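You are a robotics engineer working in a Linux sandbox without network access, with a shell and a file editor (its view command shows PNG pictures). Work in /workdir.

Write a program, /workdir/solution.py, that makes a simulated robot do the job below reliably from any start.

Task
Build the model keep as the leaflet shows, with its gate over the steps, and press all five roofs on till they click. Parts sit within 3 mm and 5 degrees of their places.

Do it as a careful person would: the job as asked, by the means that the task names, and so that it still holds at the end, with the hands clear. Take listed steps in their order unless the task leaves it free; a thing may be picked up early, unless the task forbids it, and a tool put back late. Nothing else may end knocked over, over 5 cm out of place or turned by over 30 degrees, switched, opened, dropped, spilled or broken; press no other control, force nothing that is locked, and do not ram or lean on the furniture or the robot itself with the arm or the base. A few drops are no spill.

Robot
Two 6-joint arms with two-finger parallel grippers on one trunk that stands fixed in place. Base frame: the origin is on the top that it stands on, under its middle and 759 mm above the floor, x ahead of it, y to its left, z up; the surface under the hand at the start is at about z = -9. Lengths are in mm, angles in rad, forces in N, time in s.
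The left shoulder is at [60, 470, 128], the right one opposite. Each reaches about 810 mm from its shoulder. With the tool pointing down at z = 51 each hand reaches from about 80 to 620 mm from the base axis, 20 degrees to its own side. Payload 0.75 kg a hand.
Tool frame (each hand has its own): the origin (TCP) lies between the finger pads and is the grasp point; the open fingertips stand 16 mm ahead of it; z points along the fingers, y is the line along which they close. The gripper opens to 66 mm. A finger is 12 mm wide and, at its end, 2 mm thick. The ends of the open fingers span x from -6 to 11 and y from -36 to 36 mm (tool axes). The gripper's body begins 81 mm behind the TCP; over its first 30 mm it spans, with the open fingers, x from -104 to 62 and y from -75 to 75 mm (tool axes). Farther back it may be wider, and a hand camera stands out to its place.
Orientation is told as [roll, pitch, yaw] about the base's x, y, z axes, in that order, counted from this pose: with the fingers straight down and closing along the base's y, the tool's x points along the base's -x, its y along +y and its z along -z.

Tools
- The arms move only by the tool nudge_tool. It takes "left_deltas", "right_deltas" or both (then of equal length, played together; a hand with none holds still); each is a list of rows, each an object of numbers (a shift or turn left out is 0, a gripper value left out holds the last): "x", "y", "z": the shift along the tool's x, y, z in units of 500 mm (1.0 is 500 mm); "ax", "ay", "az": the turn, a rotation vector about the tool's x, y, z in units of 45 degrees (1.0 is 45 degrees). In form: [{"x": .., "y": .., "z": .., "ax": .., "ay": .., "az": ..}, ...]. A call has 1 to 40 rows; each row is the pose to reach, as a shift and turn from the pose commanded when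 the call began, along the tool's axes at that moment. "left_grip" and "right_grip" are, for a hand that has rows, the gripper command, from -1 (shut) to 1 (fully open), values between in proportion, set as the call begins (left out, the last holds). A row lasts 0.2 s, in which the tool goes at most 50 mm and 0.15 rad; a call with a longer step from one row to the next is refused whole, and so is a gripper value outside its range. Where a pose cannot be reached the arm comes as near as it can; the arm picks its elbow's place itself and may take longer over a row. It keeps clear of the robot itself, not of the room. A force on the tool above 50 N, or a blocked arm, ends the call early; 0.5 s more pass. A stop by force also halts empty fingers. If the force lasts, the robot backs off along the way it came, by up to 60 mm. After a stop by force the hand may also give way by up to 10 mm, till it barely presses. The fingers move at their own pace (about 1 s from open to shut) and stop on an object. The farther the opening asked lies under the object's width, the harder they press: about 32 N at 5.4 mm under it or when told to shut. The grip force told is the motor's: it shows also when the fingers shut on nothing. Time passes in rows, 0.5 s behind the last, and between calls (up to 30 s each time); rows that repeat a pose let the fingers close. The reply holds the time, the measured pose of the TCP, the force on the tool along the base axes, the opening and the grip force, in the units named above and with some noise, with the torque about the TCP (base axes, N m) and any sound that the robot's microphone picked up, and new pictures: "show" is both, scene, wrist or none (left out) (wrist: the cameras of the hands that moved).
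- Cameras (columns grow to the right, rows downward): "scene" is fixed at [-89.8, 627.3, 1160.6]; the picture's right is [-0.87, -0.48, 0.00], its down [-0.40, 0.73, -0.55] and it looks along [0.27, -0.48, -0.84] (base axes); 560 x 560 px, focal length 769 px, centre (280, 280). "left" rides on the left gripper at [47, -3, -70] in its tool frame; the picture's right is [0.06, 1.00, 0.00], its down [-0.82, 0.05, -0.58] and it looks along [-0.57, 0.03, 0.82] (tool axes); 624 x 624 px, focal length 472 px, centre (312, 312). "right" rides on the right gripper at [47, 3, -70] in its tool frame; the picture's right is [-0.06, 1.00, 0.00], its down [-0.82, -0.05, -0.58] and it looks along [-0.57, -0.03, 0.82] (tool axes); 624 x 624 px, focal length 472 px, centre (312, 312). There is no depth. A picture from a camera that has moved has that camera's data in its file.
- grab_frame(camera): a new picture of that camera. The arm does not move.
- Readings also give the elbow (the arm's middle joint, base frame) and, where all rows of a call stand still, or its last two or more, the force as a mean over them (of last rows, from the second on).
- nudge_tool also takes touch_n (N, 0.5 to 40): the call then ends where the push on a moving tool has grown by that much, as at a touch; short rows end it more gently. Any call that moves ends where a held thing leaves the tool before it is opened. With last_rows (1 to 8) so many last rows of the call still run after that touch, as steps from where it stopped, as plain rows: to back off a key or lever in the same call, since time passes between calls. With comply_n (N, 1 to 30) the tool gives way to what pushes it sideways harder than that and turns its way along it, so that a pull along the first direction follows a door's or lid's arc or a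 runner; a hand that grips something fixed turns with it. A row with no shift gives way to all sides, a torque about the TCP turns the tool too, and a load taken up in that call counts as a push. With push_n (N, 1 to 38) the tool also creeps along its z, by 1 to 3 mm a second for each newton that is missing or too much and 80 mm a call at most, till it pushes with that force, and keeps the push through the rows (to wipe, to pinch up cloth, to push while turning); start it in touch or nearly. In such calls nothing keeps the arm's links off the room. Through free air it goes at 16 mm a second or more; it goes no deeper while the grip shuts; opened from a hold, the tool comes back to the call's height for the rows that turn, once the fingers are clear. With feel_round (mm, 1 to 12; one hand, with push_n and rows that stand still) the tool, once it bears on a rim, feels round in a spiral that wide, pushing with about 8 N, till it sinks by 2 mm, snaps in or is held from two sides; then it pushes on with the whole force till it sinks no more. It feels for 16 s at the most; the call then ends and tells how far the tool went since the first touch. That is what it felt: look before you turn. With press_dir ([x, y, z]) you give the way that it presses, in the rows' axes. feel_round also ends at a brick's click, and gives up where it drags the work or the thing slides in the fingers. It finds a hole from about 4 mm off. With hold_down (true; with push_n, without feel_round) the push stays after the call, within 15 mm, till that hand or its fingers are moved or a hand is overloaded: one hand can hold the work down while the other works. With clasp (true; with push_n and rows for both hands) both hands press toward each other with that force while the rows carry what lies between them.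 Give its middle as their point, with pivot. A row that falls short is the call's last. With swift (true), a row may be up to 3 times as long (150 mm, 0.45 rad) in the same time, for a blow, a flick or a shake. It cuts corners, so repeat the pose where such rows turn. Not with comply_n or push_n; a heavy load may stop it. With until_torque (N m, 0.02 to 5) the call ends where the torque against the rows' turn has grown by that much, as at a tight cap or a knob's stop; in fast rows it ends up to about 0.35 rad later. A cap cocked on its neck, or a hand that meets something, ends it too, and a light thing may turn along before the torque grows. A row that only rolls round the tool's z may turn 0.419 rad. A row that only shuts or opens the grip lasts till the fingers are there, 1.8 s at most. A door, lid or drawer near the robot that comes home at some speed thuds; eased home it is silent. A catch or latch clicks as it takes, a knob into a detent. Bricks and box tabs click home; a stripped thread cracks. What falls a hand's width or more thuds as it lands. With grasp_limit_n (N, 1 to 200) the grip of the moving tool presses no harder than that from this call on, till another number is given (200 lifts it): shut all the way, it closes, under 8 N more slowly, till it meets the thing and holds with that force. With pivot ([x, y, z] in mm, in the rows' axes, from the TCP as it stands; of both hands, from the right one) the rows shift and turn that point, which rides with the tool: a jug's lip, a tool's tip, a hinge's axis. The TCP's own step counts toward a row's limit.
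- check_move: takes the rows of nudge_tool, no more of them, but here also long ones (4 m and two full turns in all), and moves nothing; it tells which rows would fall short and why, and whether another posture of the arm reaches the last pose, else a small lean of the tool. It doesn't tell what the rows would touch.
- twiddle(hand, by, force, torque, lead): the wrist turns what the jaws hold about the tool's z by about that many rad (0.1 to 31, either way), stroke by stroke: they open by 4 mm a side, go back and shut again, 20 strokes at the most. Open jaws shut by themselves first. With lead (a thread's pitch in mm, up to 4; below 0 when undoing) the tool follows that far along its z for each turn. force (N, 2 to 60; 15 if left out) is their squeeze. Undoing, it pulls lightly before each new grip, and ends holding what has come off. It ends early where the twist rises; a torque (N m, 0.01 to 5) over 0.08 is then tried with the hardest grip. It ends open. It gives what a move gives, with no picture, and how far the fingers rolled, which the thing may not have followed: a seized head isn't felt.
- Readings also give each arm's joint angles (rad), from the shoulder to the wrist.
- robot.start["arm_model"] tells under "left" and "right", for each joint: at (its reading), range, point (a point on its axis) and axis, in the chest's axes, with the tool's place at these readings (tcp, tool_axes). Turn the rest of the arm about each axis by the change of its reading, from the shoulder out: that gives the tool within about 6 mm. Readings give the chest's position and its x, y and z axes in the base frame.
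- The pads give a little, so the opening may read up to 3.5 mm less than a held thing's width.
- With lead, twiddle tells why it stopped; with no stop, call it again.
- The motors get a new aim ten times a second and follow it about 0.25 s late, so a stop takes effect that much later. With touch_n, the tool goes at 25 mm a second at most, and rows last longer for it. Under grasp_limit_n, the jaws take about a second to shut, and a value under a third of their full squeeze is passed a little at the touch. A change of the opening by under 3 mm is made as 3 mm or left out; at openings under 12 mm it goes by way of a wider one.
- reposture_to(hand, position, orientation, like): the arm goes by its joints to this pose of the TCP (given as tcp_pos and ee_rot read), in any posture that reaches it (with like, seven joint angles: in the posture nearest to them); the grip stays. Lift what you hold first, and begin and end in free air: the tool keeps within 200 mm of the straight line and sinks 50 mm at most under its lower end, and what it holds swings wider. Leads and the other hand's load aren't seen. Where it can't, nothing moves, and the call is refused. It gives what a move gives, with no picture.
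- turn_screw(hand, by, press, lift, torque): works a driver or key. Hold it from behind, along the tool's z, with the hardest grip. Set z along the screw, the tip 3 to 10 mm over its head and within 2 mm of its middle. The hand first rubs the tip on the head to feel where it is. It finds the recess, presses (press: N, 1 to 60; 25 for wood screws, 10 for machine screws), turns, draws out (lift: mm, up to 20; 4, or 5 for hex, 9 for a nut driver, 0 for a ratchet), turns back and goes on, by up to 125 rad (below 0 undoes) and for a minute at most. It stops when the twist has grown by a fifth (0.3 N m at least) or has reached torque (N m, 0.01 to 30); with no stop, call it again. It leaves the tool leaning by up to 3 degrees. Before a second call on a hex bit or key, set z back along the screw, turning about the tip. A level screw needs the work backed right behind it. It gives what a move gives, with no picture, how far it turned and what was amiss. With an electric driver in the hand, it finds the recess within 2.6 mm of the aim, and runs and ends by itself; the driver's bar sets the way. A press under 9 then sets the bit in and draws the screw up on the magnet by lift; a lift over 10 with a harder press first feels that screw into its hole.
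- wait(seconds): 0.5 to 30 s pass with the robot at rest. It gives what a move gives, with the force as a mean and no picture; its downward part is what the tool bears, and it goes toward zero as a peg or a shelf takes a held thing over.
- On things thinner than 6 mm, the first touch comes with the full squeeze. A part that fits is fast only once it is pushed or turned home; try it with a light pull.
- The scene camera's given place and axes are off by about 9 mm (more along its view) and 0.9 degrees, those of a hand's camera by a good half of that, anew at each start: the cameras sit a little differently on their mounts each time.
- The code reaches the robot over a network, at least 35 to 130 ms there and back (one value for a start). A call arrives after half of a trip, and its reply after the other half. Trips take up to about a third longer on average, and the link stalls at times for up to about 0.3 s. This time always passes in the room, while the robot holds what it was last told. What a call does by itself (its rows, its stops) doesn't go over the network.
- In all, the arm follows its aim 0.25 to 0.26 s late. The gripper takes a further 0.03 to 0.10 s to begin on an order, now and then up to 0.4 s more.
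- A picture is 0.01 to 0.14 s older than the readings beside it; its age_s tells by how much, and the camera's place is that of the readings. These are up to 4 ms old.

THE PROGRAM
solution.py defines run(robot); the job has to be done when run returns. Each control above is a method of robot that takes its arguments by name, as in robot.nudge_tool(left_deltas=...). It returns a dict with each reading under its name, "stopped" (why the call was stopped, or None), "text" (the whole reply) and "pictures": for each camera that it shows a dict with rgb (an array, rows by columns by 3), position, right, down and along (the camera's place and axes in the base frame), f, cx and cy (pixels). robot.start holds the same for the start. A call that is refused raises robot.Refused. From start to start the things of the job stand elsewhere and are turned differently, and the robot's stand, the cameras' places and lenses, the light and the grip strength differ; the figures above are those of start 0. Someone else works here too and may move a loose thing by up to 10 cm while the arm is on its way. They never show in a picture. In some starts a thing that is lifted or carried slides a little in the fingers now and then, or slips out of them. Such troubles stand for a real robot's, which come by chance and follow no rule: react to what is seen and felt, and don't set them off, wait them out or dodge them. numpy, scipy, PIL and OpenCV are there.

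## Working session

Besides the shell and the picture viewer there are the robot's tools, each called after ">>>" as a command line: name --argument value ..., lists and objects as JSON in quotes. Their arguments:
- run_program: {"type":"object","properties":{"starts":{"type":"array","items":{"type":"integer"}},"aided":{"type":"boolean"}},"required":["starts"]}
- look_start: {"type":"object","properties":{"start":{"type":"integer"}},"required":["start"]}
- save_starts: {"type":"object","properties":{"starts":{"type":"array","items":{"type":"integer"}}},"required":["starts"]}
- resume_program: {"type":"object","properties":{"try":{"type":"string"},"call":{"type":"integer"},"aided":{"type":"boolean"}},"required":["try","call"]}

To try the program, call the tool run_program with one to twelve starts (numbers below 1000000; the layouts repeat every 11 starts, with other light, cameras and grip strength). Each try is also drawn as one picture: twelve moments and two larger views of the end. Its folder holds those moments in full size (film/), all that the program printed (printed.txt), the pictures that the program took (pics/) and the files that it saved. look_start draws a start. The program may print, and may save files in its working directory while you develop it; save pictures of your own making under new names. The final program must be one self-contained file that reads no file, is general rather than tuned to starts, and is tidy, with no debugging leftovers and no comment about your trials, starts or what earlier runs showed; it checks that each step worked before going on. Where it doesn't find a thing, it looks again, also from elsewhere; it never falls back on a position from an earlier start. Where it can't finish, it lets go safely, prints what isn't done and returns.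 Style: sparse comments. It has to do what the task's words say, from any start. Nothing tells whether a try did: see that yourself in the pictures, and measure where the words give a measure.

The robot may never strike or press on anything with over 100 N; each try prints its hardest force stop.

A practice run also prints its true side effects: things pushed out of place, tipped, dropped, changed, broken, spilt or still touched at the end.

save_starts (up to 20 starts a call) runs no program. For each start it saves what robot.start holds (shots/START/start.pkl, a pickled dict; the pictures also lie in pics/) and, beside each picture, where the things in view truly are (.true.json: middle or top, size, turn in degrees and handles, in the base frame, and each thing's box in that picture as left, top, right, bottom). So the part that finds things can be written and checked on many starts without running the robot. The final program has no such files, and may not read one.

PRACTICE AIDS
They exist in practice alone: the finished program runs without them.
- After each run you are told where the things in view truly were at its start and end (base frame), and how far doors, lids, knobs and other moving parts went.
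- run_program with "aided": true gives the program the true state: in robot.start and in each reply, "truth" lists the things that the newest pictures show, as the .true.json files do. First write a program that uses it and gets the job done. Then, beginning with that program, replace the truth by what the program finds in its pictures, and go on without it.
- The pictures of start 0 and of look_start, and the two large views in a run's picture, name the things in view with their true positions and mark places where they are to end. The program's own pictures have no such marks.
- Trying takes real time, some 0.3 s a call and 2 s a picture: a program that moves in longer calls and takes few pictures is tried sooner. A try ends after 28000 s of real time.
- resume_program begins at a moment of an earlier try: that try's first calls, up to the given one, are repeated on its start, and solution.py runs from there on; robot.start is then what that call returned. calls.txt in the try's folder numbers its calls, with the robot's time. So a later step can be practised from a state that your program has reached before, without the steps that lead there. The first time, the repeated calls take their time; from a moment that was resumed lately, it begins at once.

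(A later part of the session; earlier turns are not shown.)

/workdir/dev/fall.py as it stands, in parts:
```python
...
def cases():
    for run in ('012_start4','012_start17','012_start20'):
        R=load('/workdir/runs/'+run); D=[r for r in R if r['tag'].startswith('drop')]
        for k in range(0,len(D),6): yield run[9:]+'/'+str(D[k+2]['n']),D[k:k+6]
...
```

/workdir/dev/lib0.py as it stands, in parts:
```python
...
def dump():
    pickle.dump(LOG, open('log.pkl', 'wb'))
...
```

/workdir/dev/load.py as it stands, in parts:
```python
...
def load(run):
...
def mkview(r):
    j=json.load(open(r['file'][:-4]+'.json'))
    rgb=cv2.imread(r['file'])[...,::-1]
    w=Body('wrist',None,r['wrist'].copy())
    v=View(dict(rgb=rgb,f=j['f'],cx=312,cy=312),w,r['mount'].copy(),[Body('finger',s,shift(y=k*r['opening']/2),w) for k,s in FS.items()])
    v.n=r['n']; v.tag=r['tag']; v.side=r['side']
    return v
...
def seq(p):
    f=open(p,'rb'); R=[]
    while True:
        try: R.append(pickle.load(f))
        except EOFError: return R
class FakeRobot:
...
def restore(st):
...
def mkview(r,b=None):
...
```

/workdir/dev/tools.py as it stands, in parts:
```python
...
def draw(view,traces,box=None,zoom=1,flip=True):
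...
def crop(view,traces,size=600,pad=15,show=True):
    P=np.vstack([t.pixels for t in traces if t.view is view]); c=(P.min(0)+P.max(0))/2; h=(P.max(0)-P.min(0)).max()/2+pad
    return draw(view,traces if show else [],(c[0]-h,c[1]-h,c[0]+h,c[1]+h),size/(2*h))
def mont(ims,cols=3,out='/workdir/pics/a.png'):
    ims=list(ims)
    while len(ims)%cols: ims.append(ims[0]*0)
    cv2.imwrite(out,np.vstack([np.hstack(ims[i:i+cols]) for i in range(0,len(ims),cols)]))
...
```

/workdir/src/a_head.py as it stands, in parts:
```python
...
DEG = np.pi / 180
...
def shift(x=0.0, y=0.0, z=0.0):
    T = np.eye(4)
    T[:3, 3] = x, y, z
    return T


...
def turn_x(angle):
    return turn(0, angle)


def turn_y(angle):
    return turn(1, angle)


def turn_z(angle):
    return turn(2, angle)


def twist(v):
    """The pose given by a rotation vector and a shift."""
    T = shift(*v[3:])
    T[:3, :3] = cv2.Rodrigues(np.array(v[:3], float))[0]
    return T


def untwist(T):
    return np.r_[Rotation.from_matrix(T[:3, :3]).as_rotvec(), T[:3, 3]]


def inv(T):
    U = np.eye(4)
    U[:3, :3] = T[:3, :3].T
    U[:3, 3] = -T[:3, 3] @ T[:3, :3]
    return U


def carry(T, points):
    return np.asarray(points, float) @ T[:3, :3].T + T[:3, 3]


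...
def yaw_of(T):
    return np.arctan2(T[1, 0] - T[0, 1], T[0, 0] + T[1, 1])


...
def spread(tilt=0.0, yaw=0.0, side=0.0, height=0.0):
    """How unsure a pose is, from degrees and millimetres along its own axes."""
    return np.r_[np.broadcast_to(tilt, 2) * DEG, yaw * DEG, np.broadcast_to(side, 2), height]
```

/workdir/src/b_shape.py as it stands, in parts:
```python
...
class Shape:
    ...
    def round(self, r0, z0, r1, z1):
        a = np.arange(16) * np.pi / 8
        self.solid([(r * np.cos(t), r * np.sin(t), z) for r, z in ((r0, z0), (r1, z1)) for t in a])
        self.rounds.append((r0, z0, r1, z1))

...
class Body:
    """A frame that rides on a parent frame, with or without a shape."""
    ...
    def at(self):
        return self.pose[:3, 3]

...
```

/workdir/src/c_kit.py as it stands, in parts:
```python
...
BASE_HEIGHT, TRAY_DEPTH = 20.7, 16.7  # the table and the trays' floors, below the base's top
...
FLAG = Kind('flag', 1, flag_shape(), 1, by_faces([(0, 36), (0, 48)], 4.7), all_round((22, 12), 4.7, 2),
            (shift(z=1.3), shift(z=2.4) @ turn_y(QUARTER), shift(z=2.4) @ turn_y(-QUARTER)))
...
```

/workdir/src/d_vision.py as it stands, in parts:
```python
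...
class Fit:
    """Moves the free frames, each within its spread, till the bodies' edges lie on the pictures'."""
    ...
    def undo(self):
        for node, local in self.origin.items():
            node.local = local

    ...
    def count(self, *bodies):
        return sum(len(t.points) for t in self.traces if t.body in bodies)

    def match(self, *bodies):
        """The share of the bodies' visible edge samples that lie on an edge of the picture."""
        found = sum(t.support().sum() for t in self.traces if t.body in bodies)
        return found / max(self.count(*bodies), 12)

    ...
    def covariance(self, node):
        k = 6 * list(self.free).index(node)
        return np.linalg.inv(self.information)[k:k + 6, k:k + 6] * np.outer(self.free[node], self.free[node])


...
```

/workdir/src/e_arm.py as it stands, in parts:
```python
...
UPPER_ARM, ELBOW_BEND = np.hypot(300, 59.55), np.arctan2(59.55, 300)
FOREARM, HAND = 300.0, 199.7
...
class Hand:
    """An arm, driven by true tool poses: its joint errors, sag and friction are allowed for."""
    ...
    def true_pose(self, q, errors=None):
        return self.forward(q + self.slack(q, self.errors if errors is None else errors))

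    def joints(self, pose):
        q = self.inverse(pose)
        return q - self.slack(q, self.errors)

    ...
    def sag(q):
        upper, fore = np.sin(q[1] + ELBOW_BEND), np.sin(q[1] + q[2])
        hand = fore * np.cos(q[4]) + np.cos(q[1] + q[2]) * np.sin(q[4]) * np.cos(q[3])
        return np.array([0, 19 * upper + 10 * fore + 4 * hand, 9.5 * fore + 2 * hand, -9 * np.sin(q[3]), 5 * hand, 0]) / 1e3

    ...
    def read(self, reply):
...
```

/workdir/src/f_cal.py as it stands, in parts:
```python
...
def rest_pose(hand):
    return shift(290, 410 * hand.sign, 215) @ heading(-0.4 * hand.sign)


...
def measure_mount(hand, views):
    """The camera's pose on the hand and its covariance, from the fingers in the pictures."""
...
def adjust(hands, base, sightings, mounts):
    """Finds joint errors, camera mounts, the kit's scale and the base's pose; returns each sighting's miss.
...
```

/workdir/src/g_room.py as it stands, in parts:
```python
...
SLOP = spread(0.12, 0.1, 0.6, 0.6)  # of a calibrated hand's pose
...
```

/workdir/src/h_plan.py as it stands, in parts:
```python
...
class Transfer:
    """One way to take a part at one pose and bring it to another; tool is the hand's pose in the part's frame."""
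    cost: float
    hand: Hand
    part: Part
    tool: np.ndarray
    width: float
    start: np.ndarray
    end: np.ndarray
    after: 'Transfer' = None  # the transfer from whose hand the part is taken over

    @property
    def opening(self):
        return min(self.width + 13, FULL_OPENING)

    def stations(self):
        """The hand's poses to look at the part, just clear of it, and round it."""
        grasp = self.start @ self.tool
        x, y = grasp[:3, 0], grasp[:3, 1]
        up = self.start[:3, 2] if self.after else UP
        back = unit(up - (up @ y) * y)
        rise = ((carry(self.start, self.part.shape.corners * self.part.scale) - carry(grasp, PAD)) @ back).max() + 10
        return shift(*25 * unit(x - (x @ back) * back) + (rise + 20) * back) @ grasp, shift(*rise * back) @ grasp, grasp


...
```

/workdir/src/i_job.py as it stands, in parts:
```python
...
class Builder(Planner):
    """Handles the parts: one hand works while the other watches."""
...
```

View /workdir/pics/a.png

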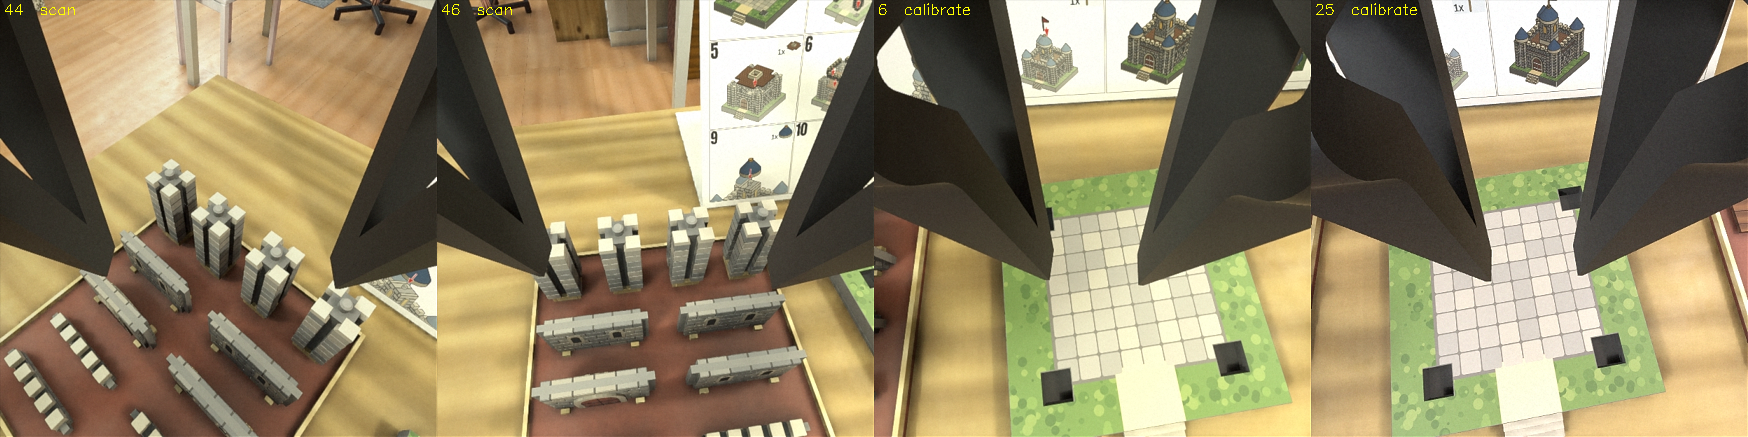

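```bash
cd /workdir && grep -h "cal " runs/01[1-4]*/dev.txt | sed 's/  */ /g' | cut -c1-150; cat > /tmp/t25.py <<'E'
exec(open('/workdir/dev/load.py').read())
R=load('/workdir/runs/014_start9')
S=seq('/workdir/runs/014_start9/states.pkl'); b=restore(S[0][2])
for h in b.hands: print(h.errors*1e3, untwist(inv(h.given_mount)@h.mount)/[DEG,DEG,DEG,1,1,1])
vs=[mkview(r) for r in R if 40<r['n']<53]
P=[p for p in b.loose if p.at[1]>0]
ims=[]
for v in vs:
    f0=Fit([v],P,{v.wrist:SLOP*0},b.things); ims.append(draw(v,f0.traces,None,0.9))
    o=v.wrist.local; f=Fit([v],P,{v.wrist:spread(1,1,4,4)},b.things)
    print(v.n,'%.2f %.2f'%(f0.match(*P),f.match(*P)),untwist(inv(o)@v.wrist.local)/[DEG,DEG,DEG,1,1,1], b.left.joints(o))
mont(ims[1:4],3)
E
python3 /tmp/t25.py
```

```text
[40] cal 18 [5. 3.6 2.7 3.7 4.4 3.6 3.3 4.7 3.5 2.5 2.3 3.9 4.8 3.7 3.2 2. 2.7 2.6] [281.4 -25.4 15.5] 2.4 1.0708
[40] cal 18 [1.9 1.5 2.9 1.4 3.7 2.1 3.5 4.5 3.3 2.5 1. 2.2 2.7 6.4 1.9 3.8 2.1 2.7] [283.5 -54.8 11. ] -8.7 0.9950
[40] cal 17 [2. 2.6 3.4 2.7 1.8 2.1 4.2 4.3 4.9 2. 3.3 6.7 8.5 2.6 4.6 2.8 7.1] [269. -55.9 11.5] 1.7 1.0891
[40] cal 18 [1.4 1. 1.5 2.8 3.6 1.9 1.8 5.1 2.9 3.4 3.8 3.3 5.1 4.3 3. 3.9 4.4 4.3] [314.4 -35.7 13.3] -1.2 1.1124
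[40] cal 18 [0.8 2.4 2.2 3.9 3.1 1.6 3.6 2.5 3.9 1.7 3.4 1.7 2.3 1.2 3.2 3.2 1.2 2.7] [307.6 -5.6 13.6] 29.4 0.9877
[40] cal 18 [2.1 2.3 0.9 1.4 1.4 1.7 2.8 2.1 2.4 6. 2. 1.4 1.6 1.5 2.1 1.4 0.8 0.8] [268.8 -27.9 20.3] 10.1 1.0771
[40] cal 18 [1.2 3. 1.9 1.9 1.8 0.9 1.9 2.4 1.6 1.1 2.5 1.6 1.6 2.1 2.5 1. 2.1 1.1] [253.8 -34.6 13.2] -9.7 1.0618
[40] cal 18 [3.2 2.1 3.2 2.1 1.7 2.5 1.8 3.2 2.4 1.4 1.3 2.4 1.5 2.9 1. 3. 1.4 2.3] [268.1 -27.9 18.1] 10.1 1.0775
[40] cal 18 [2. 1.4 1.7 2.3 2.1 1.1 2.2 1. 1.6 0.8 2.6 1.3 3.1 1.6 1.6 1.4 1.6 1.1] [253.7 -34.5 15.4] -9.7 1.0589
[40] cal 18 [2.5 2.9 3. 2.7 6.7 2.2 1.2 3.4 2. 2.5 1.5 1.4 2. 2.9 1.4 1.5 2.3 2.9] [323.7 -11.7 13.5] 8.4 1.0493
[40] cal 18 [1.3 2. 2. 2.4 1.5 2.3 2.7 2.5 1.6 2.1 3.6 4. 1.5 3.8 3. 2.3 1.7 2.1] [313.1 -17.2 11.7] 15.4 1.0025
[40] cal 18 [ 4.5 3.6 4.2 4.5 6.6 2.4 2.9 3.3 3.6 53.5 2.6 1.8 4.3 5.7 1.4 4.3 3.1 2.6] [335.4 -6.5 11.9] 9.3 0.9850
[40] cal 18 [1.5 3.7 2.2 7.5 6. 1.2 2.9 2.2 2.6 2.7 2.2 3.2 3.6 3.6 3.3 4.5 4. 2.7] [306.7 -5.8 13.8] 29.4 0.9903
[40] cal 18 [1.1 1.7 2.5 3.4 7.3 0.6 3.5 2.8 1.7 3. 1.7 1.1 3.1 1.7 1.7 0.6 2.2 1.8] [322.9 -11.5 13.5] 8.4 1.0467
[40] cal 18 [ 5.6 4.4 4. 9.1 11.6 4.6 7.2 6.2 6. 3.3 3.3 3.9 3.7 6.5 4.3 5.4 5. 3.5] [338.4 -7.8 7.4] 9.5 0.9938
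[40] cal 18 [1.9 1.3 2. 2.3 1.8 1.8 1.4 4. 1.9 1.5 2.2 2.1 0.9 2. 1.8 2.7 2.2 2.2] [269.3 -27.7 19.5] 10.1 1.0771
[40] cal True [1.6 0.9 3.4 3.5 4. 2.2 2.3 5.6 3.3 1. 2.7 2.7 2.8 2.1 2.5 2.2 1.8 2.6] [315. -35.7 13.6] -1.2 1.1134
[40] cal True [1.5 5.2 3.7 6.4 3.2 1.4 3. 2.9 5.4 4.1 3.6 4.8 6.6 3.8 2.6 5. 4. 4.5] [307.4 -5.4 13.7] 29.3 0.9900
[40] cal True [3. 1.6 1.3 3.3 2. 1.6 1.6 2.4 3.3 2. 2.1 1.7 3.1 2.6 2.1 2. 2. 2.2] [313.6 -17.2 13.1] 15.4 0.9998
[40] cal True [2.3 1.9 2. 3. 2.9 1.3 2. 3.6 3. 0.9 1.3 2. 1.4 2.4 2. 0.8 1.1 2.1] [315.7 -36.4 12.8] -1.3 1.1086
[40] cal True [1.6 2.1 1.1 1.1 2. 2.8 2.2 2.5 2.5 2.2 2.2 1.4 2.6 1.4 1.6 1.3 1.5 2. ] [253.9 -34. 15.2] -9.7 1.0592
[40] cal True [2.2 3.1 1.6 4.9 3.8 1.8 3. 3.4 4.1 2.2 3.8 5.1 4.3 5.9 4.4 3.7 4.1 4.4] [310.2 -12.9 17.5] 4.9 1.1030
[40] cal True [5.6 2.7 3. 5.1 9.7 3.8 5.5 3.5 6.8 7.3 3.3 6.8 8.1 6.6 4.4 4.8 5.3 3.3] [331. -5.9 12.7] 9.5 0.9832
[-33.98   7.41  -4.82  69.26  -9.6   25.05   1.36  -0.08] [ 0.13  0.04  0.25  0.65  0.27 -1.61]
[ 40.78   2.29   4.98 -85.9  -30.09  70.75   2.12   0.49] [-0.48 -0.25  0.22  2.82 -0.72 -0.44]
42 0.32 0.60 [-0.32 -0.97  0.38  2.58 -2.68  4.59] [-0.67  0.21  1.22 -0.07  1.73 -2.36]
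44 0.25 0.61 [ 0.22 -0.03  0.06  0.06 -2.39  0.59] [-0.72 -0.01  1.5  -0.07  1.66 -1.55]
46 0.28 0.60 [ 0.24 -0.05  0.21 -1.97 -1.41  1.01] [-0.62 -0.2   1.71 -0.07  1.64 -0.57]
48 0.27 0.57 [-0.48 -0.33  0.67 -0.75 -1.48  1.92] [-0.4  -0.2   1.71 -0.07  1.64  0.52]
50 0.38 0.55 [-0.29  0.56  0.52 -2.84 -0.71  0.12] [-0.29 -0.01  1.51 -0.07  1.66  1.5 ]
52 0.31 0.54 [ 0.06 -0.1   1.03 -0.11  1.32  1.16] [-0.36  0.21  1.22 -0.07  1.73  2.31]
```

```bash
cd /workdir && cat > dev/recal.py <<'E'
exec(open('/workdir/dev/load.py').read())
def recal(run,verbose=True):
    R=load('/workdir/runs/'+run); st=[r for r in R if r['n']>40][0]['state']; b=restore(st)
    V=[];S=[];mounts={}
    for r in R[:18]:
        h=getattr(b,r['side']); h.q=r['q']; h.pose=h.true_pose(h.q); h.wrist=Body('wrist',None,h.pose); h.opening=r['opening']
        o=h.other; o.wrist=Body('wrist',None,rest_pose(o))
        v=mkview(r,b); v.q=r['q']; v.hand=h; V.append(v)
    for h in b.hands: mounts[h]=measure_mount(h,[v for v in V if v.hand is h][:3])
    for v in V:
        o=b.base.local; f=Fit([v],[b.base],{b.base:spread(2,1.5,3,7)}); v.fit=f
        rel=inv(v.camera.pose)@b.base.pose; rel[:3,3]/=b.scale; C=f.covariance(b.base); S.append((v.hand,v.q,rel,C))
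        if verbose: print(v.n,v.side[0],'%.2f'%f.match(b.base),f.count(b.base),untwist(inv(o)@b.base.local)/[DEG,DEG,DEG,1,1,1],np.sqrt(np.diag(C))/[DEG,DEG,DEG,1,1,1],v.q.round(1))
        f.undo()
    return b,R,V,S,mounts
E
cat > /tmp/t26.py <<'E'
exec(open('/workdir/dev/recal.py').read())
b,R,V,S,mounts=recal('014_start9')
mont([crop(V[k],V[k].fit.traces,750) for k in (4,12)],2)
print([t for t in R[0]['truth'] if 'base' in t['name']])
E
python3 /tmp/t26.py
```

```text
4 l 1.00 576 [ 0.12  0.16 -0.12  1.16  0.8  -0.23] [0.17 0.18 0.06 0.09 0.12 0.3 ] [-1.1  0.5  0.9 -0.   2.  -0.1]
6 l 1.00 374 [ 0.51  0.33 -0.01  0.29 -0.08 -0.24] [0.21 0.2  0.05 0.06 0.07 0.18] [-0.9  0.8  0.6 -0.3  1.9 -1. ]
8 l 1.00 344 [ 0.36  0.21 -0.04  0.72 -0.05 -0.23] [0.23 0.17 0.06 0.08 0.06 0.26] [-1.   0.8  0.6 -0.1  2.  -1.8]
10 l 0.97 499 [-0.2   0.41 -0.02 -0.11 -0.38  0.14] [0.09 0.07 0.05 0.1  0.05 0.11] [-1.3  0.4  1.4  0.3  1.2 -1.2]
12 l 1.00 549 [-0.28  0.9  -0.21  0.15 -0.12 -0.14] [0.07 0.09 0.07 0.08 0.18 0.16] [-1.  -0.1  2.1 -0.1  0.6  0. ]
14 l 1.00 507 [ 0.16  0.12 -0.13  0.91  0.01 -0.12] [0.11 0.13 0.05 0.06 0.07 0.16] [-1.   0.7  0.7 -0.1  2.   0. ]
16 l 1.00 497 [-0.18  0.55 -0.2  -0.04 -0.25  0.11] [0.08 0.1  0.05 0.05 0.08 0.12] [-1.   0.3  1.5 -0.1  1.1  0.7]
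18 l 1.00 464 [ 0.02  0.12 -0.2   0.33 -0.35  0.05] [0.16 0.16 0.05 0.06 0.06 0.16] [-1.   0.8  0.5  0.1  2.   1.6]
20 l 0.99 448 [ 0.33  0.47  0.16 -0.4  -0.28 -0.07] [0.11 0.11 0.05 0.05 0.07 0.13] [-0.9  0.6  1.  -0.3  1.6  0.1]
23 r 0.99 458 [ 0.14  0.13  0.09  2.05 -0.32 -0.32] [0.18 0.26 0.07 0.1  0.11 0.37] [1.  0.5 0.9 0.  2.  0. ]
25 r 1.00 411 [-0.    0.37  0.04  0.85 -0.45 -0.28] [0.19 0.18 0.05 0.06 0.07 0.17] [0.9 0.8 0.6 0.3 2.  0.9]
27 r 1.00 369 [ 0.    0.28 -0.02  1.68 -1.09 -0.43] [0.19 0.16 0.07 0.09 0.08 0.27] [1.1 0.8 0.6 0.  2.  1.7]
29 r 0.97 510 [0.31 0.2  0.15 1.52 0.93 0.5 ] [0.09 0.07 0.05 0.11 0.05 0.11] [ 1.3  0.4  1.5 -0.3  1.2  1.1]
31 r 1.00 550 [0.26 0.47 0.04 0.76 0.02 0.3 ] [0.08 0.08 0.06 0.15 0.16 0.17] [ 1.  -0.1  2.1  0.   0.6 -0.1]
33 r 0.98 467 [-0.01  0.18  0.03  1.26 -0.33 -0.24] [0.12 0.15 0.04 0.06 0.05 0.14] [ 1.   0.8  0.7  0.1  2.  -0.1]
35 r 0.99 506 [ 0.25  0.37  0.11  0.58 -0.12 -0.45] [0.08 0.1  0.05 0.05 0.1  0.13] [ 1.   0.2  1.6  0.1  1.1 -0.9]
37 r 1.00 488 [ 0.37  0.19  0.07  0.79 -0.89  0.56] [0.15 0.15 0.04 0.05 0.05 0.14] [ 1.   0.8  0.5 -0.1  2.  -1.7]
39 r 0.98 447 [0.03 0.27 0.05 0.68 0.26 0.04] [0.11 0.1  0.05 0.05 0.06 0.14] [ 0.8  0.6  1.1  0.3  1.5 -0.3]
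[{'name': 'keep base', 'centre': [326.0, -7.0, 2.0], 'size': [177.0, 194.0, 21.0], 'yaw': -81.0, 'tilt': 0, 'foot_top_z': [-8.0, 13.0]}]
```

View /workdir/pics/a.png

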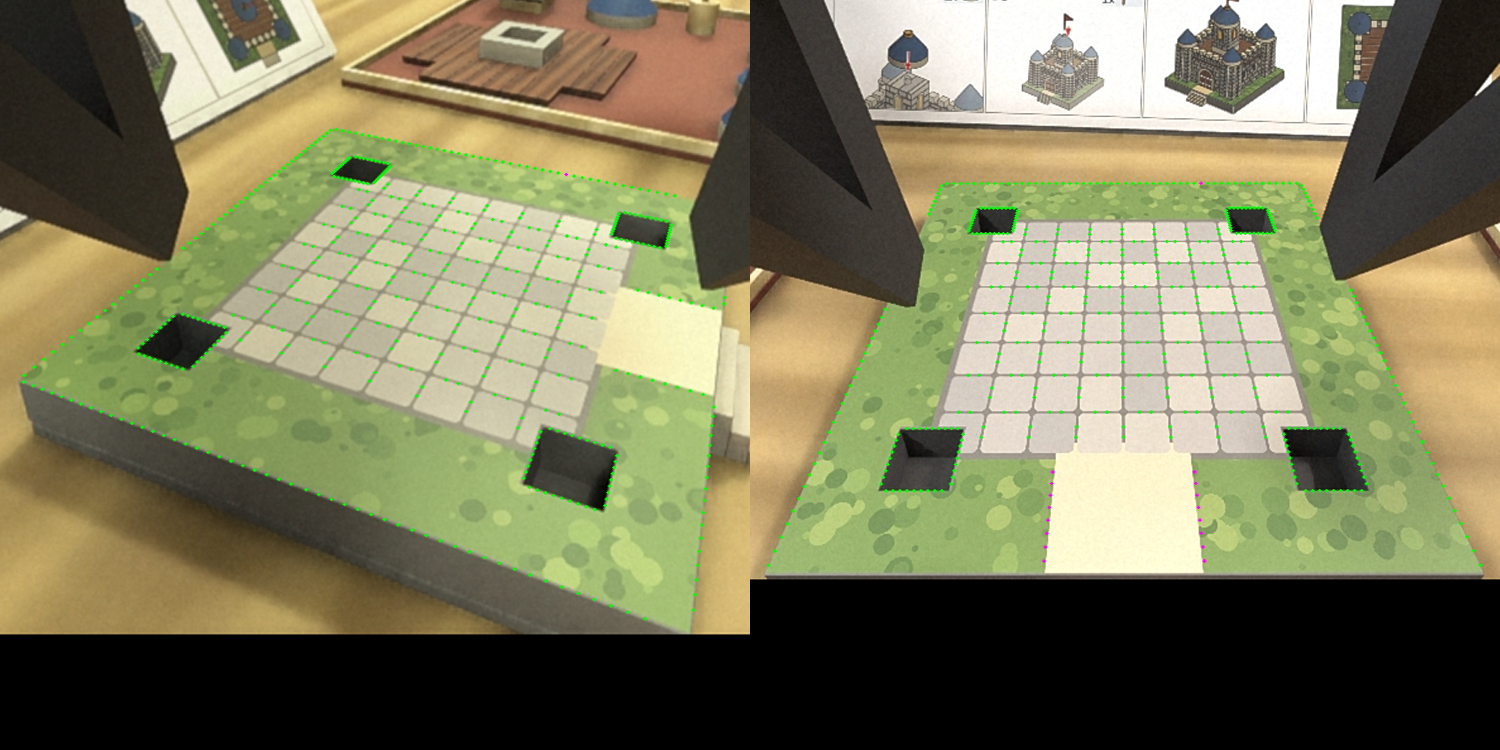

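```bash
cd /workdir && cat > /tmp/t27.py <<'E'
exec(open('/workdir/dev/recal.py').read())
import scipy.optimize as so, time
np.set_printoptions(precision=1)
for run in ('014_start9','012_start20','014_start7','013_start14'):
    try: b,R,V,S,mounts=recal(run,False)
    except Exception as e: print(run,repr(e)); continue
    for nfev,loss in ((15,'soft_l1'),(200,'soft_l1'),(200,'linear')):
        def least_squares(f,x,**k):
            k.update(max_nfev=nfev,loss=loss); r=so.least_squares(f,x,**k); print(run,nfev,loss,r.nfev,'cost %.1f'%r.cost,end=' '); return r
        t=time.time(); m=adjust(b.hands,b.base,S,mounts); print('%.1f'%m.mean(),b.base.at,'%.4f'%b.scale,b.left.errors*1e3,b.right.errors*1e3,'%.0fs'%(time.time()-t))
E
python3 /tmp/t27.py
```

```text
014_start9 15 soft_l1 15 cost 151.1 4.3 [332.3  -5.9  13. ] 0.9833 [-32.2   7.6  -5.4  69.2 -10.1  25.3   0.6  -0.2] [ 41.5   3.3   4.6 -86.9 -30.6  69.8   0.9   0.3] 1s
014_start9 200 soft_l1 22 cost 115.8 3.5 [337.   -6.5  11.1] 0.9844 [-25.7  20.4 -11.5  70.9 -13.7  35.8  -6.3  -1.9] [ 33.5  11.5   1.8 -87.3 -34.4  65.4  -3.4  -0.4] 1s
014_start9 200 linear 5 cost 152.4 3.6 [337.   -6.6  11.3] 0.9859 [-25.9  19.6 -11.   71.3 -13.4  35.8  -6.1  -2.5] [ 33.    9.1   3.2 -86.8 -34.8  65.1  -2.4   0. ] 0s
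012_start20 15 soft_l1 15 cost 286.9 6.3 [338.4  -7.7   7.7] 0.9972 [-24.7   7.8   3.8  70.3 -28.7  18.    0.3   0.1] [ 27.5   5.8   9.7 -85.6 -39.4  54.    0.2   0.3] 1s
012_start20 200 soft_l1 24 cost 113.7 3.6 [337.9  -6.7   9.2] 0.9876 [-24.4  21.2  -8.3  72.1 -18.8  36.4  -6.8  -1.3] [ 31.7  12.9   7.3 -87.6 -39.4  65.6  -4.9  -0.9] 1s
012_start20 200 linear 5 cost 146.4 3.6 [338.   -6.8   9.2] 0.9880 [-24.2  21.2  -8.1  72.5 -18.8  37.3  -6.9  -1.8] [ 31.3  11.7   8.3 -87.6 -40.1  65.7  -4.5  -0.8] 0s
014_start7 15 soft_l1 15 cost 88.3 2.7 [309.8 -13.1  17.3] 1.1025 [ 7.  -3.4 -1.6  9.1  3.6 54.8 -0.3 -0. ] [-11.   -1.4 -16.7  43.2  -2.9 -73.   -0.4  -0.6] 1s
014_start7 200 soft_l1 22 cost 52.8 2.2 [308.4 -13.   14.8] 1.1010 [ 4.6 -6.   5.9  8.8 -1.5 60.5  1.3  0.3] [ -8.5  -1.7 -12.6  43.5  -7.3 -70.2   0.2   1.9] 1s
014_start7 200 linear 5 cost 60.4 2.2 [308.2 -13.   14.6] 1.1012 [ 4.4 -6.1  6.4  8.9 -1.7 60.7  1.4  0.2] [ -8.2  -1.8 -12.2  43.3  -8.  -69.5   0.3   2.3] 0s
013_start14 15 soft_l1 15 cost 156.9 4.0 [307.3  -5.4  13.7] 0.9920 [-10.    6.3   5.2  25.1  -5.    8.9   0.5   0.2] [  6.4  -2.    7.1 -25.6   6.9  -8.6  -0.6   0.2] 1s
013_start14 200 soft_l1 24 cost 71.3 2.7 [307.5  -5.3  14. ] 0.9879 [-10.2   5.6   5.4  25.4  -5.1  11.4  -3.1   1. ] [  6.5   2.7   7.2 -26.1   4.2 -11.3  -1.7   0.8] 1s
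013_start14 200 linear 5 cost 86.1 2.7 [307.5  -5.3  13.9] 0.9877 [-10.1   5.9   5.2  25.4  -5.4  11.6  -3.3   1.7] [  6.5   3.3   6.7 -26.    4.1 -11.3  -1.9   1.2] 0s
```

```bash
cd /workdir && cat > /tmp/t28.py <<'E'
exec(open('/workdir/dev/recal.py').read())
import scipy.optimize as so, time
def least_squares(f,x,**k): return so.least_squares(f,x)
D={}
for run in sorted(os.listdir('/workdir/runs')):
    if run<'011': continue
    try:
        b,R,V,S,mounts=recal(run,False); adjust(b.hands,b.base,S,mounts)
    except Exception as e: print(run,repr(e)); continue
    S=[]
    for v in V:
        v.wrist.local=v.hand.true_pose(v.q); v.camera.local=v.hand.mount
        f=Fit([v],[b.base],{b.base:spread(1,1,2,3)}); f=Fit([v],[b.base],{b.base:spread(2,1.5,3,7)},tries=1)
        rel=inv(v.camera.pose)@b.base.pose; rel[:3,3]/=b.scale; C=f.covariance(b.base)
        if f.match(b.base)>.85: S.append((v.hand.side,v.q,rel,C))
        f.undo()
    D[run]=dict(S=S,mounts={h.side:m for h,m in mounts.items()},given={h.side:h.given_mount for h in b.hands},base=b.base.pose,scale=b.scale,truth=[t for t in R[0]['truth'] or [] if 'base' in t['name']])
pickle.dump(D,open('/tmp/cal.pkl','wb')); print(list(D))
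E
python3 /tmp/t28.py
```

```text
['011_start10', '011_start11', '011_start12', '011_start13', '011_start14', '011_start15', '011_start16', '011_start4', '011_start5', '011_start6', '011_start8', '011_start9', '012_start14', '012_start17', '012_start20', '012_start4', '013_start13', '013_start14', '013_start8', '014_start2', '014_start5', '014_start7', '014_start9']
```

```bash
cd /workdir && cat > /tmp/t29.py <<'E'
exec(open('/workdir/dev/load.py').read())
np.set_printoptions(precision=1)
D=pickle.load(open('/tmp/cal.pkl','rb')); b=Builder(FakeRobot()); H={h.side:h for h in b.hands}
G=dict(off=[.03,.02,.02,.06,.04,.06],give=[.004,.004],mount=list(spread(.5,.5,5,5)),gain=[.01]*6,link=[2]*3,sh=[2]*3,tilt=[.005]*2,wgive=[.01,.01],back=[.004]*6,dirn=[.004]*6,foc=[.01],ecc=[.005]*12,skew=[.005]*5,offs=[1.5]*5)
def fk(h,q,p,dq):
    g=lambda k,n:p.get(k,np.zeros(n))
    sg=Hand.sag(q)
    q=q+p['off']+g('gain',6)*(q-[-h.sign,0.4,1.2,0,1.4,0])+[0,p['give'][0]*np.sin(q[1]+ELBOW_BEND),p['give'][1]*np.sin(q[1]+q[2]),g('wgive',2)[0]*sg[3]/9e-3,g('wgive',2)[1]*sg[4]/5e-3,0]+g('back',6)*np.tanh(sg/5e-4)+g('dirn',6)*np.sign(dq)+g('ecc',12)[:6]*np.sin(q)+g('ecc',12)[6:]*np.cos(q)
    L=g('link',3); t=g('tilt',2); s=g('skew',5); o=g('offs',5)
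    return (shift(*h.shoulder+g('sh',3))@turn_x(t[0])@turn_y(t[1])@turn_z(q[0])@turn_x(s[0])@shift(x=o[0])@turn_y(q[1]+ELBOW_BEND)@shift(z=UPPER_ARM+L[0],y=o[1])@turn_x(s[1])@turn_y(q[2]-ELBOW_BEND)@turn_x(s[2])@shift(z=FOREARM+L[1])@turn_z(q[3])@turn_x(s[3])@shift(x=o[2])@turn_y(q[4])@shift(x=o[3],y=o[4])@turn_x(s[4])@turn_z(q[5])@shift(z=HAND+L[2]))
def solve(d,keys):
    keys=['off','give','mount']+keys; sig=np.concatenate([G[k] for k in keys]); idx=np.cumsum([0]+[len(G[k]) for k in keys])
    floor=np.diag(spread(0.06,0.04,0.25,0.25)**2); W=[np.linalg.cholesky(np.linalg.inv(s[3]+floor)).T for s in d['S']]
    def un(x): return {s:{k:(v*sig)[a:e] for k,a,e in zip(keys,idx,idx[1:])} for s,v in zip(H,x[5:].reshape(2,-1))}
    def f(x):
        P=un(x); pl=inv(shift(*x[:3])@turn_z(x[3]/100)); rows=[]; last=d['S'][0][1]
        for (s,q,seen,_),w in zip(d['S'],W):
            seen=seen.copy(); seen[:3,3]*=x[4]/100; seen[2,3]*=1+P[s].get('foc',[0])[0]
            rows.append(w@untwist(pl@fk(H[s],q,P[s],q-last)@d['given'][s]@twist(P[s]['mount'])@seen)); last=q
        for s,(m,C) in d['mounts'].items():
            w=np.linalg.cholesky(np.linalg.inv(C+np.diag(spread(.1,.1,.2,.3)**2))).T; rows.append(w@untwist(inv(m)@d['given'][s]@twist(P[s]['mount'])))
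        return np.concatenate(rows+[x[5:],[(x[4]-104)/5]])
    r=least_squares(f,np.r_[d['base'][:3,3],yaw_of(d['base'])*100,d['scale']*100,np.zeros(2*len(sig))],ftol=1e-3)
    r.ev=r.cost+0.5*np.linalg.slogdet(r.jac.T@r.jac)[1]; r.P=un(r.x); return r
if __name__=='__main__':
  runs=['014_start9','012_start20','011_start10','011_start11','011_start12','013_start14','014_start7','014_start2','011_start6','011_start5']
  print(runs)
  for keys in ([],['gain'],['link'],['sh'],['tilt'],['wgive'],['back'],['dirn'],['foc'],['ecc'],['skew'],['offs']):
    rs=[solve(D[r],keys) for r in runs]
    if not keys: e0=np.array([r.ev for r in rs])
    print(keys,np.array([r.cost for r in rs]).round(),'ev',(np.array([r.ev for r in rs])-e0).round())
E
python3 /tmp/t29.py
```

```text
['014_start9', '012_start20', '011_start10', '011_start11', '011_start12', '013_start14', '014_start7', '014_start2', '011_start6', '011_start5']
[] [145. 138.  68.  68.  51.  86.  57.  48.  81.  32.] ev [0. 0. 0. 0. 0. 0. 0. 0. 0. 0.]
['gain'] [83. 90. 56. 48. 43. 70. 51. 42. 61. 25.] ev [-39. -26.  11.   3.  15.   6.  16.  17.   3.  17.]
['link'] [86. 78. 62. 45. 45. 75. 48. 44. 60. 30.] ev [-51. -53.   2. -15.   1.  -4.  -1.   4. -13.   6.]
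['sh'] [81. 72. 67. 48. 44. 82. 50. 47. 61. 32.] ev [-62. -64.   2. -17.  -5.  -1.  -5.   1. -17.   2.]
['tilt'] [81. 70. 48. 60. 33. 69. 38. 36. 56. 30.] ev [-60. -65. -16.  -4. -14. -14. -16.  -9. -22.   1.]
['wgive'] [128. 120.  57.  66.  46.  76.  55.  44.  79.  30.] ev [-10. -11.  -4.   5.   2.  -3.   4.   3.   5.   5.]
['back'] [112. 119.  57.  64.  45.  80.  53.  44.  77.  30.] ev [-24. -10.  -2.   5.   3.   3.   5.   5.   5.   7.]
['dirn'] [119. 118.  58.  59.  48.  75.  46.  38.  67.  24.] ev [ 5. 10. 21. 20. 27. 20. 18. 20. 17. 22.]
['foc'] [122. 121.  68.  63.  48.  85.  57.  47.  80.  32.] ev [-19. -14.   3.  -1.   0.   2.   3.   2.   3.   3.]
['ecc'] [80. 88. 53. 46. 40. 67. 47. 39. 62. 24.] ev [-44. -29.   7.  -1.  10.   1.  11.  12.   2.  13.]
['skew'] [91. 72. 49. 47. 35. 76. 39. 38. 42. 30.] ev [-41. -53.  -6.  -8.  -4.   3.  -5.   3. -26.  12.]
['offs'] [60. 55. 58. 47. 31. 62. 44. 42. 60. 30.] ev [-76. -74.  -1. -12. -11. -15.  -4.   2. -12.   7.]
```

```bash
cd /workdir && cat > /tmp/t30.py <<'E'
__name__='x'; exec(open('/tmp/t29.py').read())
for k in (9,6): s=pickle.load(open(f'/workdir/shots/{k}/start.pkl','rb')); print(s['chest axes'],s['chest position'])
runs=['014_start9','012_start20','011_start10','011_start11','011_start12','013_start14','014_start7','014_start2','011_start6','011_start5']
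G['tilt']=[.01,.01]
for keys in (['tilt'],['tilt','offs'],['tilt','link'],['tilt','sh'],['tilt','skew'],['tilt','foc'],['tilt','wgive'],['tilt','gain'],['tilt','back'],['offs','link','sh'],['tilt','offs','link','sh','skew']):
    rs=[solve(D[r],keys) for r in runs]
    if len(keys)==1: e0=np.array([r.ev for r in rs])
    print(keys,np.array([r.cost for r in rs]).round(),'ev',(np.array([r.ev for r in rs])-e0).round())
    if keys in(['tilt'],['tilt','offs']):
        for r in rs[:1]+rs[2:6]+rs[8:9]: print('   ',*[r.P[s][k]*(1e3 if k in('tilt','give') else 1) for s in H for k in keys+['give']])
E
python3 /tmp/t30.py
```

```text
Traceback (most recent call last):
  File "/tmp/t30.py", line 1, in <module>
    __name__='x'; exec(open('/tmp/t29.py').read())
                  ~~~~^^^^^^^^^^^^^^^^^^^^^^^^^^^^
  File "<string>", line 1, in <module>
  File "<string>", line 1, in <module>
  File "<string>", line 3, in <module>
  File "/workdir/src/h_plan.py", line 60, in <module>
    @dataclass(eq=False)
     ~~~~~~~~~^^^^^^^^^^
AttributeError: 'NoneType' object has no attribute '__dict__'. Did you mean: '__dir__'?
```

```bash
cd /workdir && sed -i "s/after: 'Transfer' = None/after: object = None/" src/h_plan.py && python3 /tmp/t30.py
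```

```text
[[1.0, -0.0004, 0.0], [0.0004, 1.0, 0.0], [0.0, 0.0, 1.0]] [-0.2, -0.0, 128.0]
[[1.0, -0.0001, 0.0], [0.0001, 1.0, 0.0], [0.0, 0.0, 1.0]] [0.2, -0.2, 127.9]
['tilt'] [77. 65. 46. 60. 32. 67. 37. 35. 54. 29.] ev [0. 0. 0. 0. 0. 0. 0. 0. 0. 0.]
    [ -2.5 -11.5] [-4.3 -1.6] [ -1.2 -12.7] [-0.3  1.5]
    [-3.8 -0.5] [-3.5 -2.1] [-1.7  9.2] [0.4 0.7]
    [-1.7 -0.5] [-3.7  0.2] [-1.1 -4.8] [-2.  -0.6]
    [-7.9 -4.7] [-2.1 -0.8] [-1.7 -6.2] [ 0.5 -0.4]
    [ -7.2 -11.6] [-3.   2.5] [-4.4 -0.6] [-0.3  1.5]
    [-1.6 10. ] [ 0.2 -1.9] [0.3 2.4] [3. 1.]
['tilt', 'offs'] [44. 35. 40. 44. 26. 55. 31. 30. 38. 28.] ev [-26. -22.   2.  -8.   2.  -3.   2.   3.  -8.   7.]
    [ 2.3 -4.3] [ 2.3 -0.6  2.2  0.1 -0.8] [-2.8 -0.2] [-3.9 -7. ] [2.5 0.7 1.3 0.3 0.7] [2. 2.]
    [-4.3  2.1] [ 0.2 -0.8  0.1  1.1 -1. ] [-1.9 -2.4] [-0.   9.1] [ 0.7  1.4 -0.4  0.3 -0.1] [1.8 1. ]
    [2.9 4.8] [ 1.3 -0.8  1.   0.7 -0.5] [-1.6  0.4] [-2.6 -1. ] [2.8 0.6 1.  0.6 0.7] [1.  1.1]
    [-6.4 -2.3] [ 0.9 -0.9  0.3  0.7 -0.2] [-0.7 -1. ] [ 0.4 -4.9] [ 1.   0.3 -0.2  0.2  1. ] [2.5 0.4]
    [-10.   -9.4] [ 0.1 -0.2 -0.   0.9 -2. ] [-1.8  2.5] [-0.5 -1.6] [ 0.7 -1.2 -0.7  0.4  1.1] [1.2 1.2]
    [-4.  10.8] [-1.5  0.5  0.2  0.5 -2. ] [-1.6 -2.2] [ 2.5 -0.9] [-1.4 -0.3 -1.1  0.8 -0.3] [2.3 0.3]
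['tilt', 'link'] [51. 39. 42. 40. 30. 60. 33. 29. 44. 28.] ev [-19. -19.   3. -13.   6.   1.   4.   1.  -3.   6.]
['tilt', 'sh'] [49. 36. 46. 43. 30. 66. 35. 31. 45. 29.] ev [-27. -27.   2. -15.   0.   2.   1.  -2.  -7.   2.]
['tilt', 'skew'] [64. 41. 38. 45. 24. 52. 31. 30. 36. 27.] ev [ -1. -12.   4.  -4.   3.  -3.   7.   7.  -6.  10.]
['tilt', 'foc'] [68. 61. 46. 56. 32. 65. 36. 35. 54. 29.] ev [-6. -1.  3. -0.  3.  2.  2.  3.  3.  3.]
['tilt', 'wgive'] [68. 59. 41. 59. 30. 59. 35. 32. 53. 28.] ev [-3.  1.  0.  5.  4. -1.  5.  3.  5.  6.]
['tilt', 'gain'] [44. 46. 38. 43. 28. 56. 33. 30. 42. 24.] ev [-12.   3.  13.   5.  18.  11.  19.  17.  10.  17.]
['tilt', 'back'] [63. 61. 43. 58. 31. 61. 35. 34. 53. 28.] ev [-6.  4.  5.  7.  7.  3.  7.  7.  7.  7.]
['offs', 'link', 'sh'] [53. 47. 55. 39. 29. 55. 41. 37. 56. 27.] ev [-14.  -8.  19. -11.   7.  -1.  15.  11.  12.   8.]
['tilt', 'offs', 'link', 'sh', 'skew'] [37. 25. 33. 32. 21. 43. 24. 23. 26. 23.] ev [-15. -14.  12.  -3.  14.   2.  13.  13.  -3.  20.]
```

```bash
cd /workdir && cat > /tmp/t31.py <<'E'
__name__='x'; exec(open('/tmp/t29.py').read())
runs=['011_start9','012_start20','011_start10','011_start11','011_start12','013_start14','014_start7','014_start2','011_start6','011_start5','013_start8','011_start4']
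O={}
for run in runs:
    R=load('/workdir/runs/'+run); rs=[r for r in R if r['n']>40][:12]; b=restore([r for r in R if r['n']>40][12]['state']); O[run]=[]
    for side in H:
        P=[p for p in b.loose if (p.at[1]>0)==(side=='left')]; vs=[mkview(r) for r in rs if r['side']==side]; qs=[r['q'] for r in rs if r['side']==side]
        c=np.mean([p.at for p in P],0); c[2]=b.floor
        for p in P:
            if p.kind is not FLAG: p.local=shift(*p.at[:2],b.floor+p.kind.rests[0][2,3]*b.scale)@turn_z(yaw_of(p.pose))
        for v in vs: Fit([v],P,{v.wrist:spread(.7,.7,3,3)},b.things)
        for k in range(2): f=Fit(vs,P,{**{p:spread(2*(p.kind is FLAG),1,1,0.05) for p in P},**{v.wrist:spread(.7,.7,3,3) for v in vs}},b.things,tries=1)
        print(run,side,len(P),len(vs),'%.2f'%f.match(*P),end='; ')
        O[run].append((side,c,b.scale,[(q,inv(v.camera.pose)@shift(*c)) for q,v in zip(qs,vs)]))
pickle.dump(O,open('/tmp/tray.pkl','wb'))
E
python3 /tmp/t31.py; cat > /tmp/t32.py <<'E'
__name__='x'; exec(open('/tmp/t29.py').read())
O=pickle.load(open('/tmp/tray.pkl','rb'))
for keys in ([],['tilt'],['sh'],['link'],['offs'],['tilt','offs'],['tilt','link'],['tilt','sh'],['tilt','skew'],['tilt','sh','skew'],['tilt','offs','link','sh','skew']):
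    A=[];Z=[]
    for run in O:
        d=D[run]; r=solve(d,keys); s=r.x[4]/100
        for side,c,s0,L in O[run]:
            P=np.array([carry(fk(H[side],q,r.P[side],q*0)@d['given'][side]@twist(r.P[side]['mount']),T[:3,3]*s/s0) for q,T in L])
            A.append(np.sqrt(P.var(0).sum())); Z.append(P[:,2].mean()-(r.x[2]-TRAY_DEPTH*s))
    A=np.array(A);Z=np.array(Z); print(keys,'scatter mean %.2f max %.2f  z mean %.2f sd %.2f max %.1f'%(A.mean(),A.max(),Z.mean(),Z.std(),abs(Z).max()))
    if len(keys) in(0,5): print(A,Z,sep='\n')
E
python3 /tmp/t32.py
```

```text
011_start9 left 8 7 0.86; 011_start9 right 9 5 0.89; 012_start20 left 12 6 0.85; 012_start20 right 8 6 0.92; 011_start10 left 10 7 0.85; 011_start10 right 9 5 0.90; 011_start11 left 10 7 0.84; 011_start11 right 9 5 0.87; 011_start12 left 10 7 0.85; 011_start12 right 9 5 0.81; 013_start14 left 12 6 0.83; 013_start14 right 8 6 0.90; 014_start7 left 12 6 0.84; 014_start7 right 8 6 0.92; 014_start2 left 12 6 0.85; 014_start2 right 8 6 0.93; 011_start6 left 8 7 0.84; 011_start6 right 9 5 0.87; 011_start5 left 10 7 0.84; 011_start5 right 9 5 0.90; 013_start8 left 12 6 0.83; 013_start8 right 8 6 0.91; 011_start4 left 9 7 0.84; 011_start4 right 9 5 0.90; [] scatter mean 1.11 max 3.91  z mean -0.13 sd 0.92 max 2.8
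[1.  1.6 0.5 1.2 1.5 1.1 1.2 0.5 1.4 3.9 0.7 0.9 0.4 1.1 0.6 1.2 1.  1.5 0.8 0.9 0.6 1.  0.9 1.1]
[ 0.  -1.4 -0.9 -2.8 -0.   0.5  0.2 -0.   0.1 -0.7 -1.  -1.3  0.5  0.6  1.6 -0.   1.3 -0.4  0.7 -0.3  0.8 -0.5  0.3 -0.6]
['tilt'] scatter mean 1.07 max 4.09  z mean -0.07 sd 0.48 max 1.2
['sh'] scatter mean 1.26 max 4.35  z mean -0.14 sd 0.91 max 2.7
['link'] scatter mean 1.28 max 4.31  z mean -0.11 sd 0.90 max 2.6
['offs'] scatter mean 1.25 max 4.54  z mean 0.03 sd 0.79 max 1.9
['tilt', 'offs'] scatter mean 1.16 max 4.47  z mean -0.11 sd 0.39 max 0.9
['tilt', 'link'] scatter mean 1.19 max 4.30  z mean -0.12 sd 0.39 max 0.9
['tilt', 'sh'] scatter mean 1.18 max 4.32  z mean -0.14 sd 0.37 max 1.1
['tilt', 'skew'] scatter mean 1.11 max 4.10  z mean 0.01 sd 0.48 max 1.3
['tilt', 'sh', 'skew'] scatter mean 1.17 max 4.24  z mean -0.02 sd 0.37 max 1.0
['tilt', 'offs', 'link', 'sh', 'skew'] scatter mean 1.24 max 4.55  z mean -0.08 sd 0.40 max 0.9
[2.3 1.3 0.5 0.9 1.9 0.9 1.3 0.6 1.7 4.6 0.7 1.1 0.6 0.9 0.5 1.2 1.4 1.4 0.9 0.8 0.6 1.  1.5 1.2]
[ 0.2 -0.1  0.3 -0.7 -0.2 -0.3 -0.1  0.3  0.  -0.6 -0.2 -0.8  0.6 -0.   0.3  0.   0.6 -0.4 -0.   0.1  0.5 -0.9 -0.2 -0.5]
```

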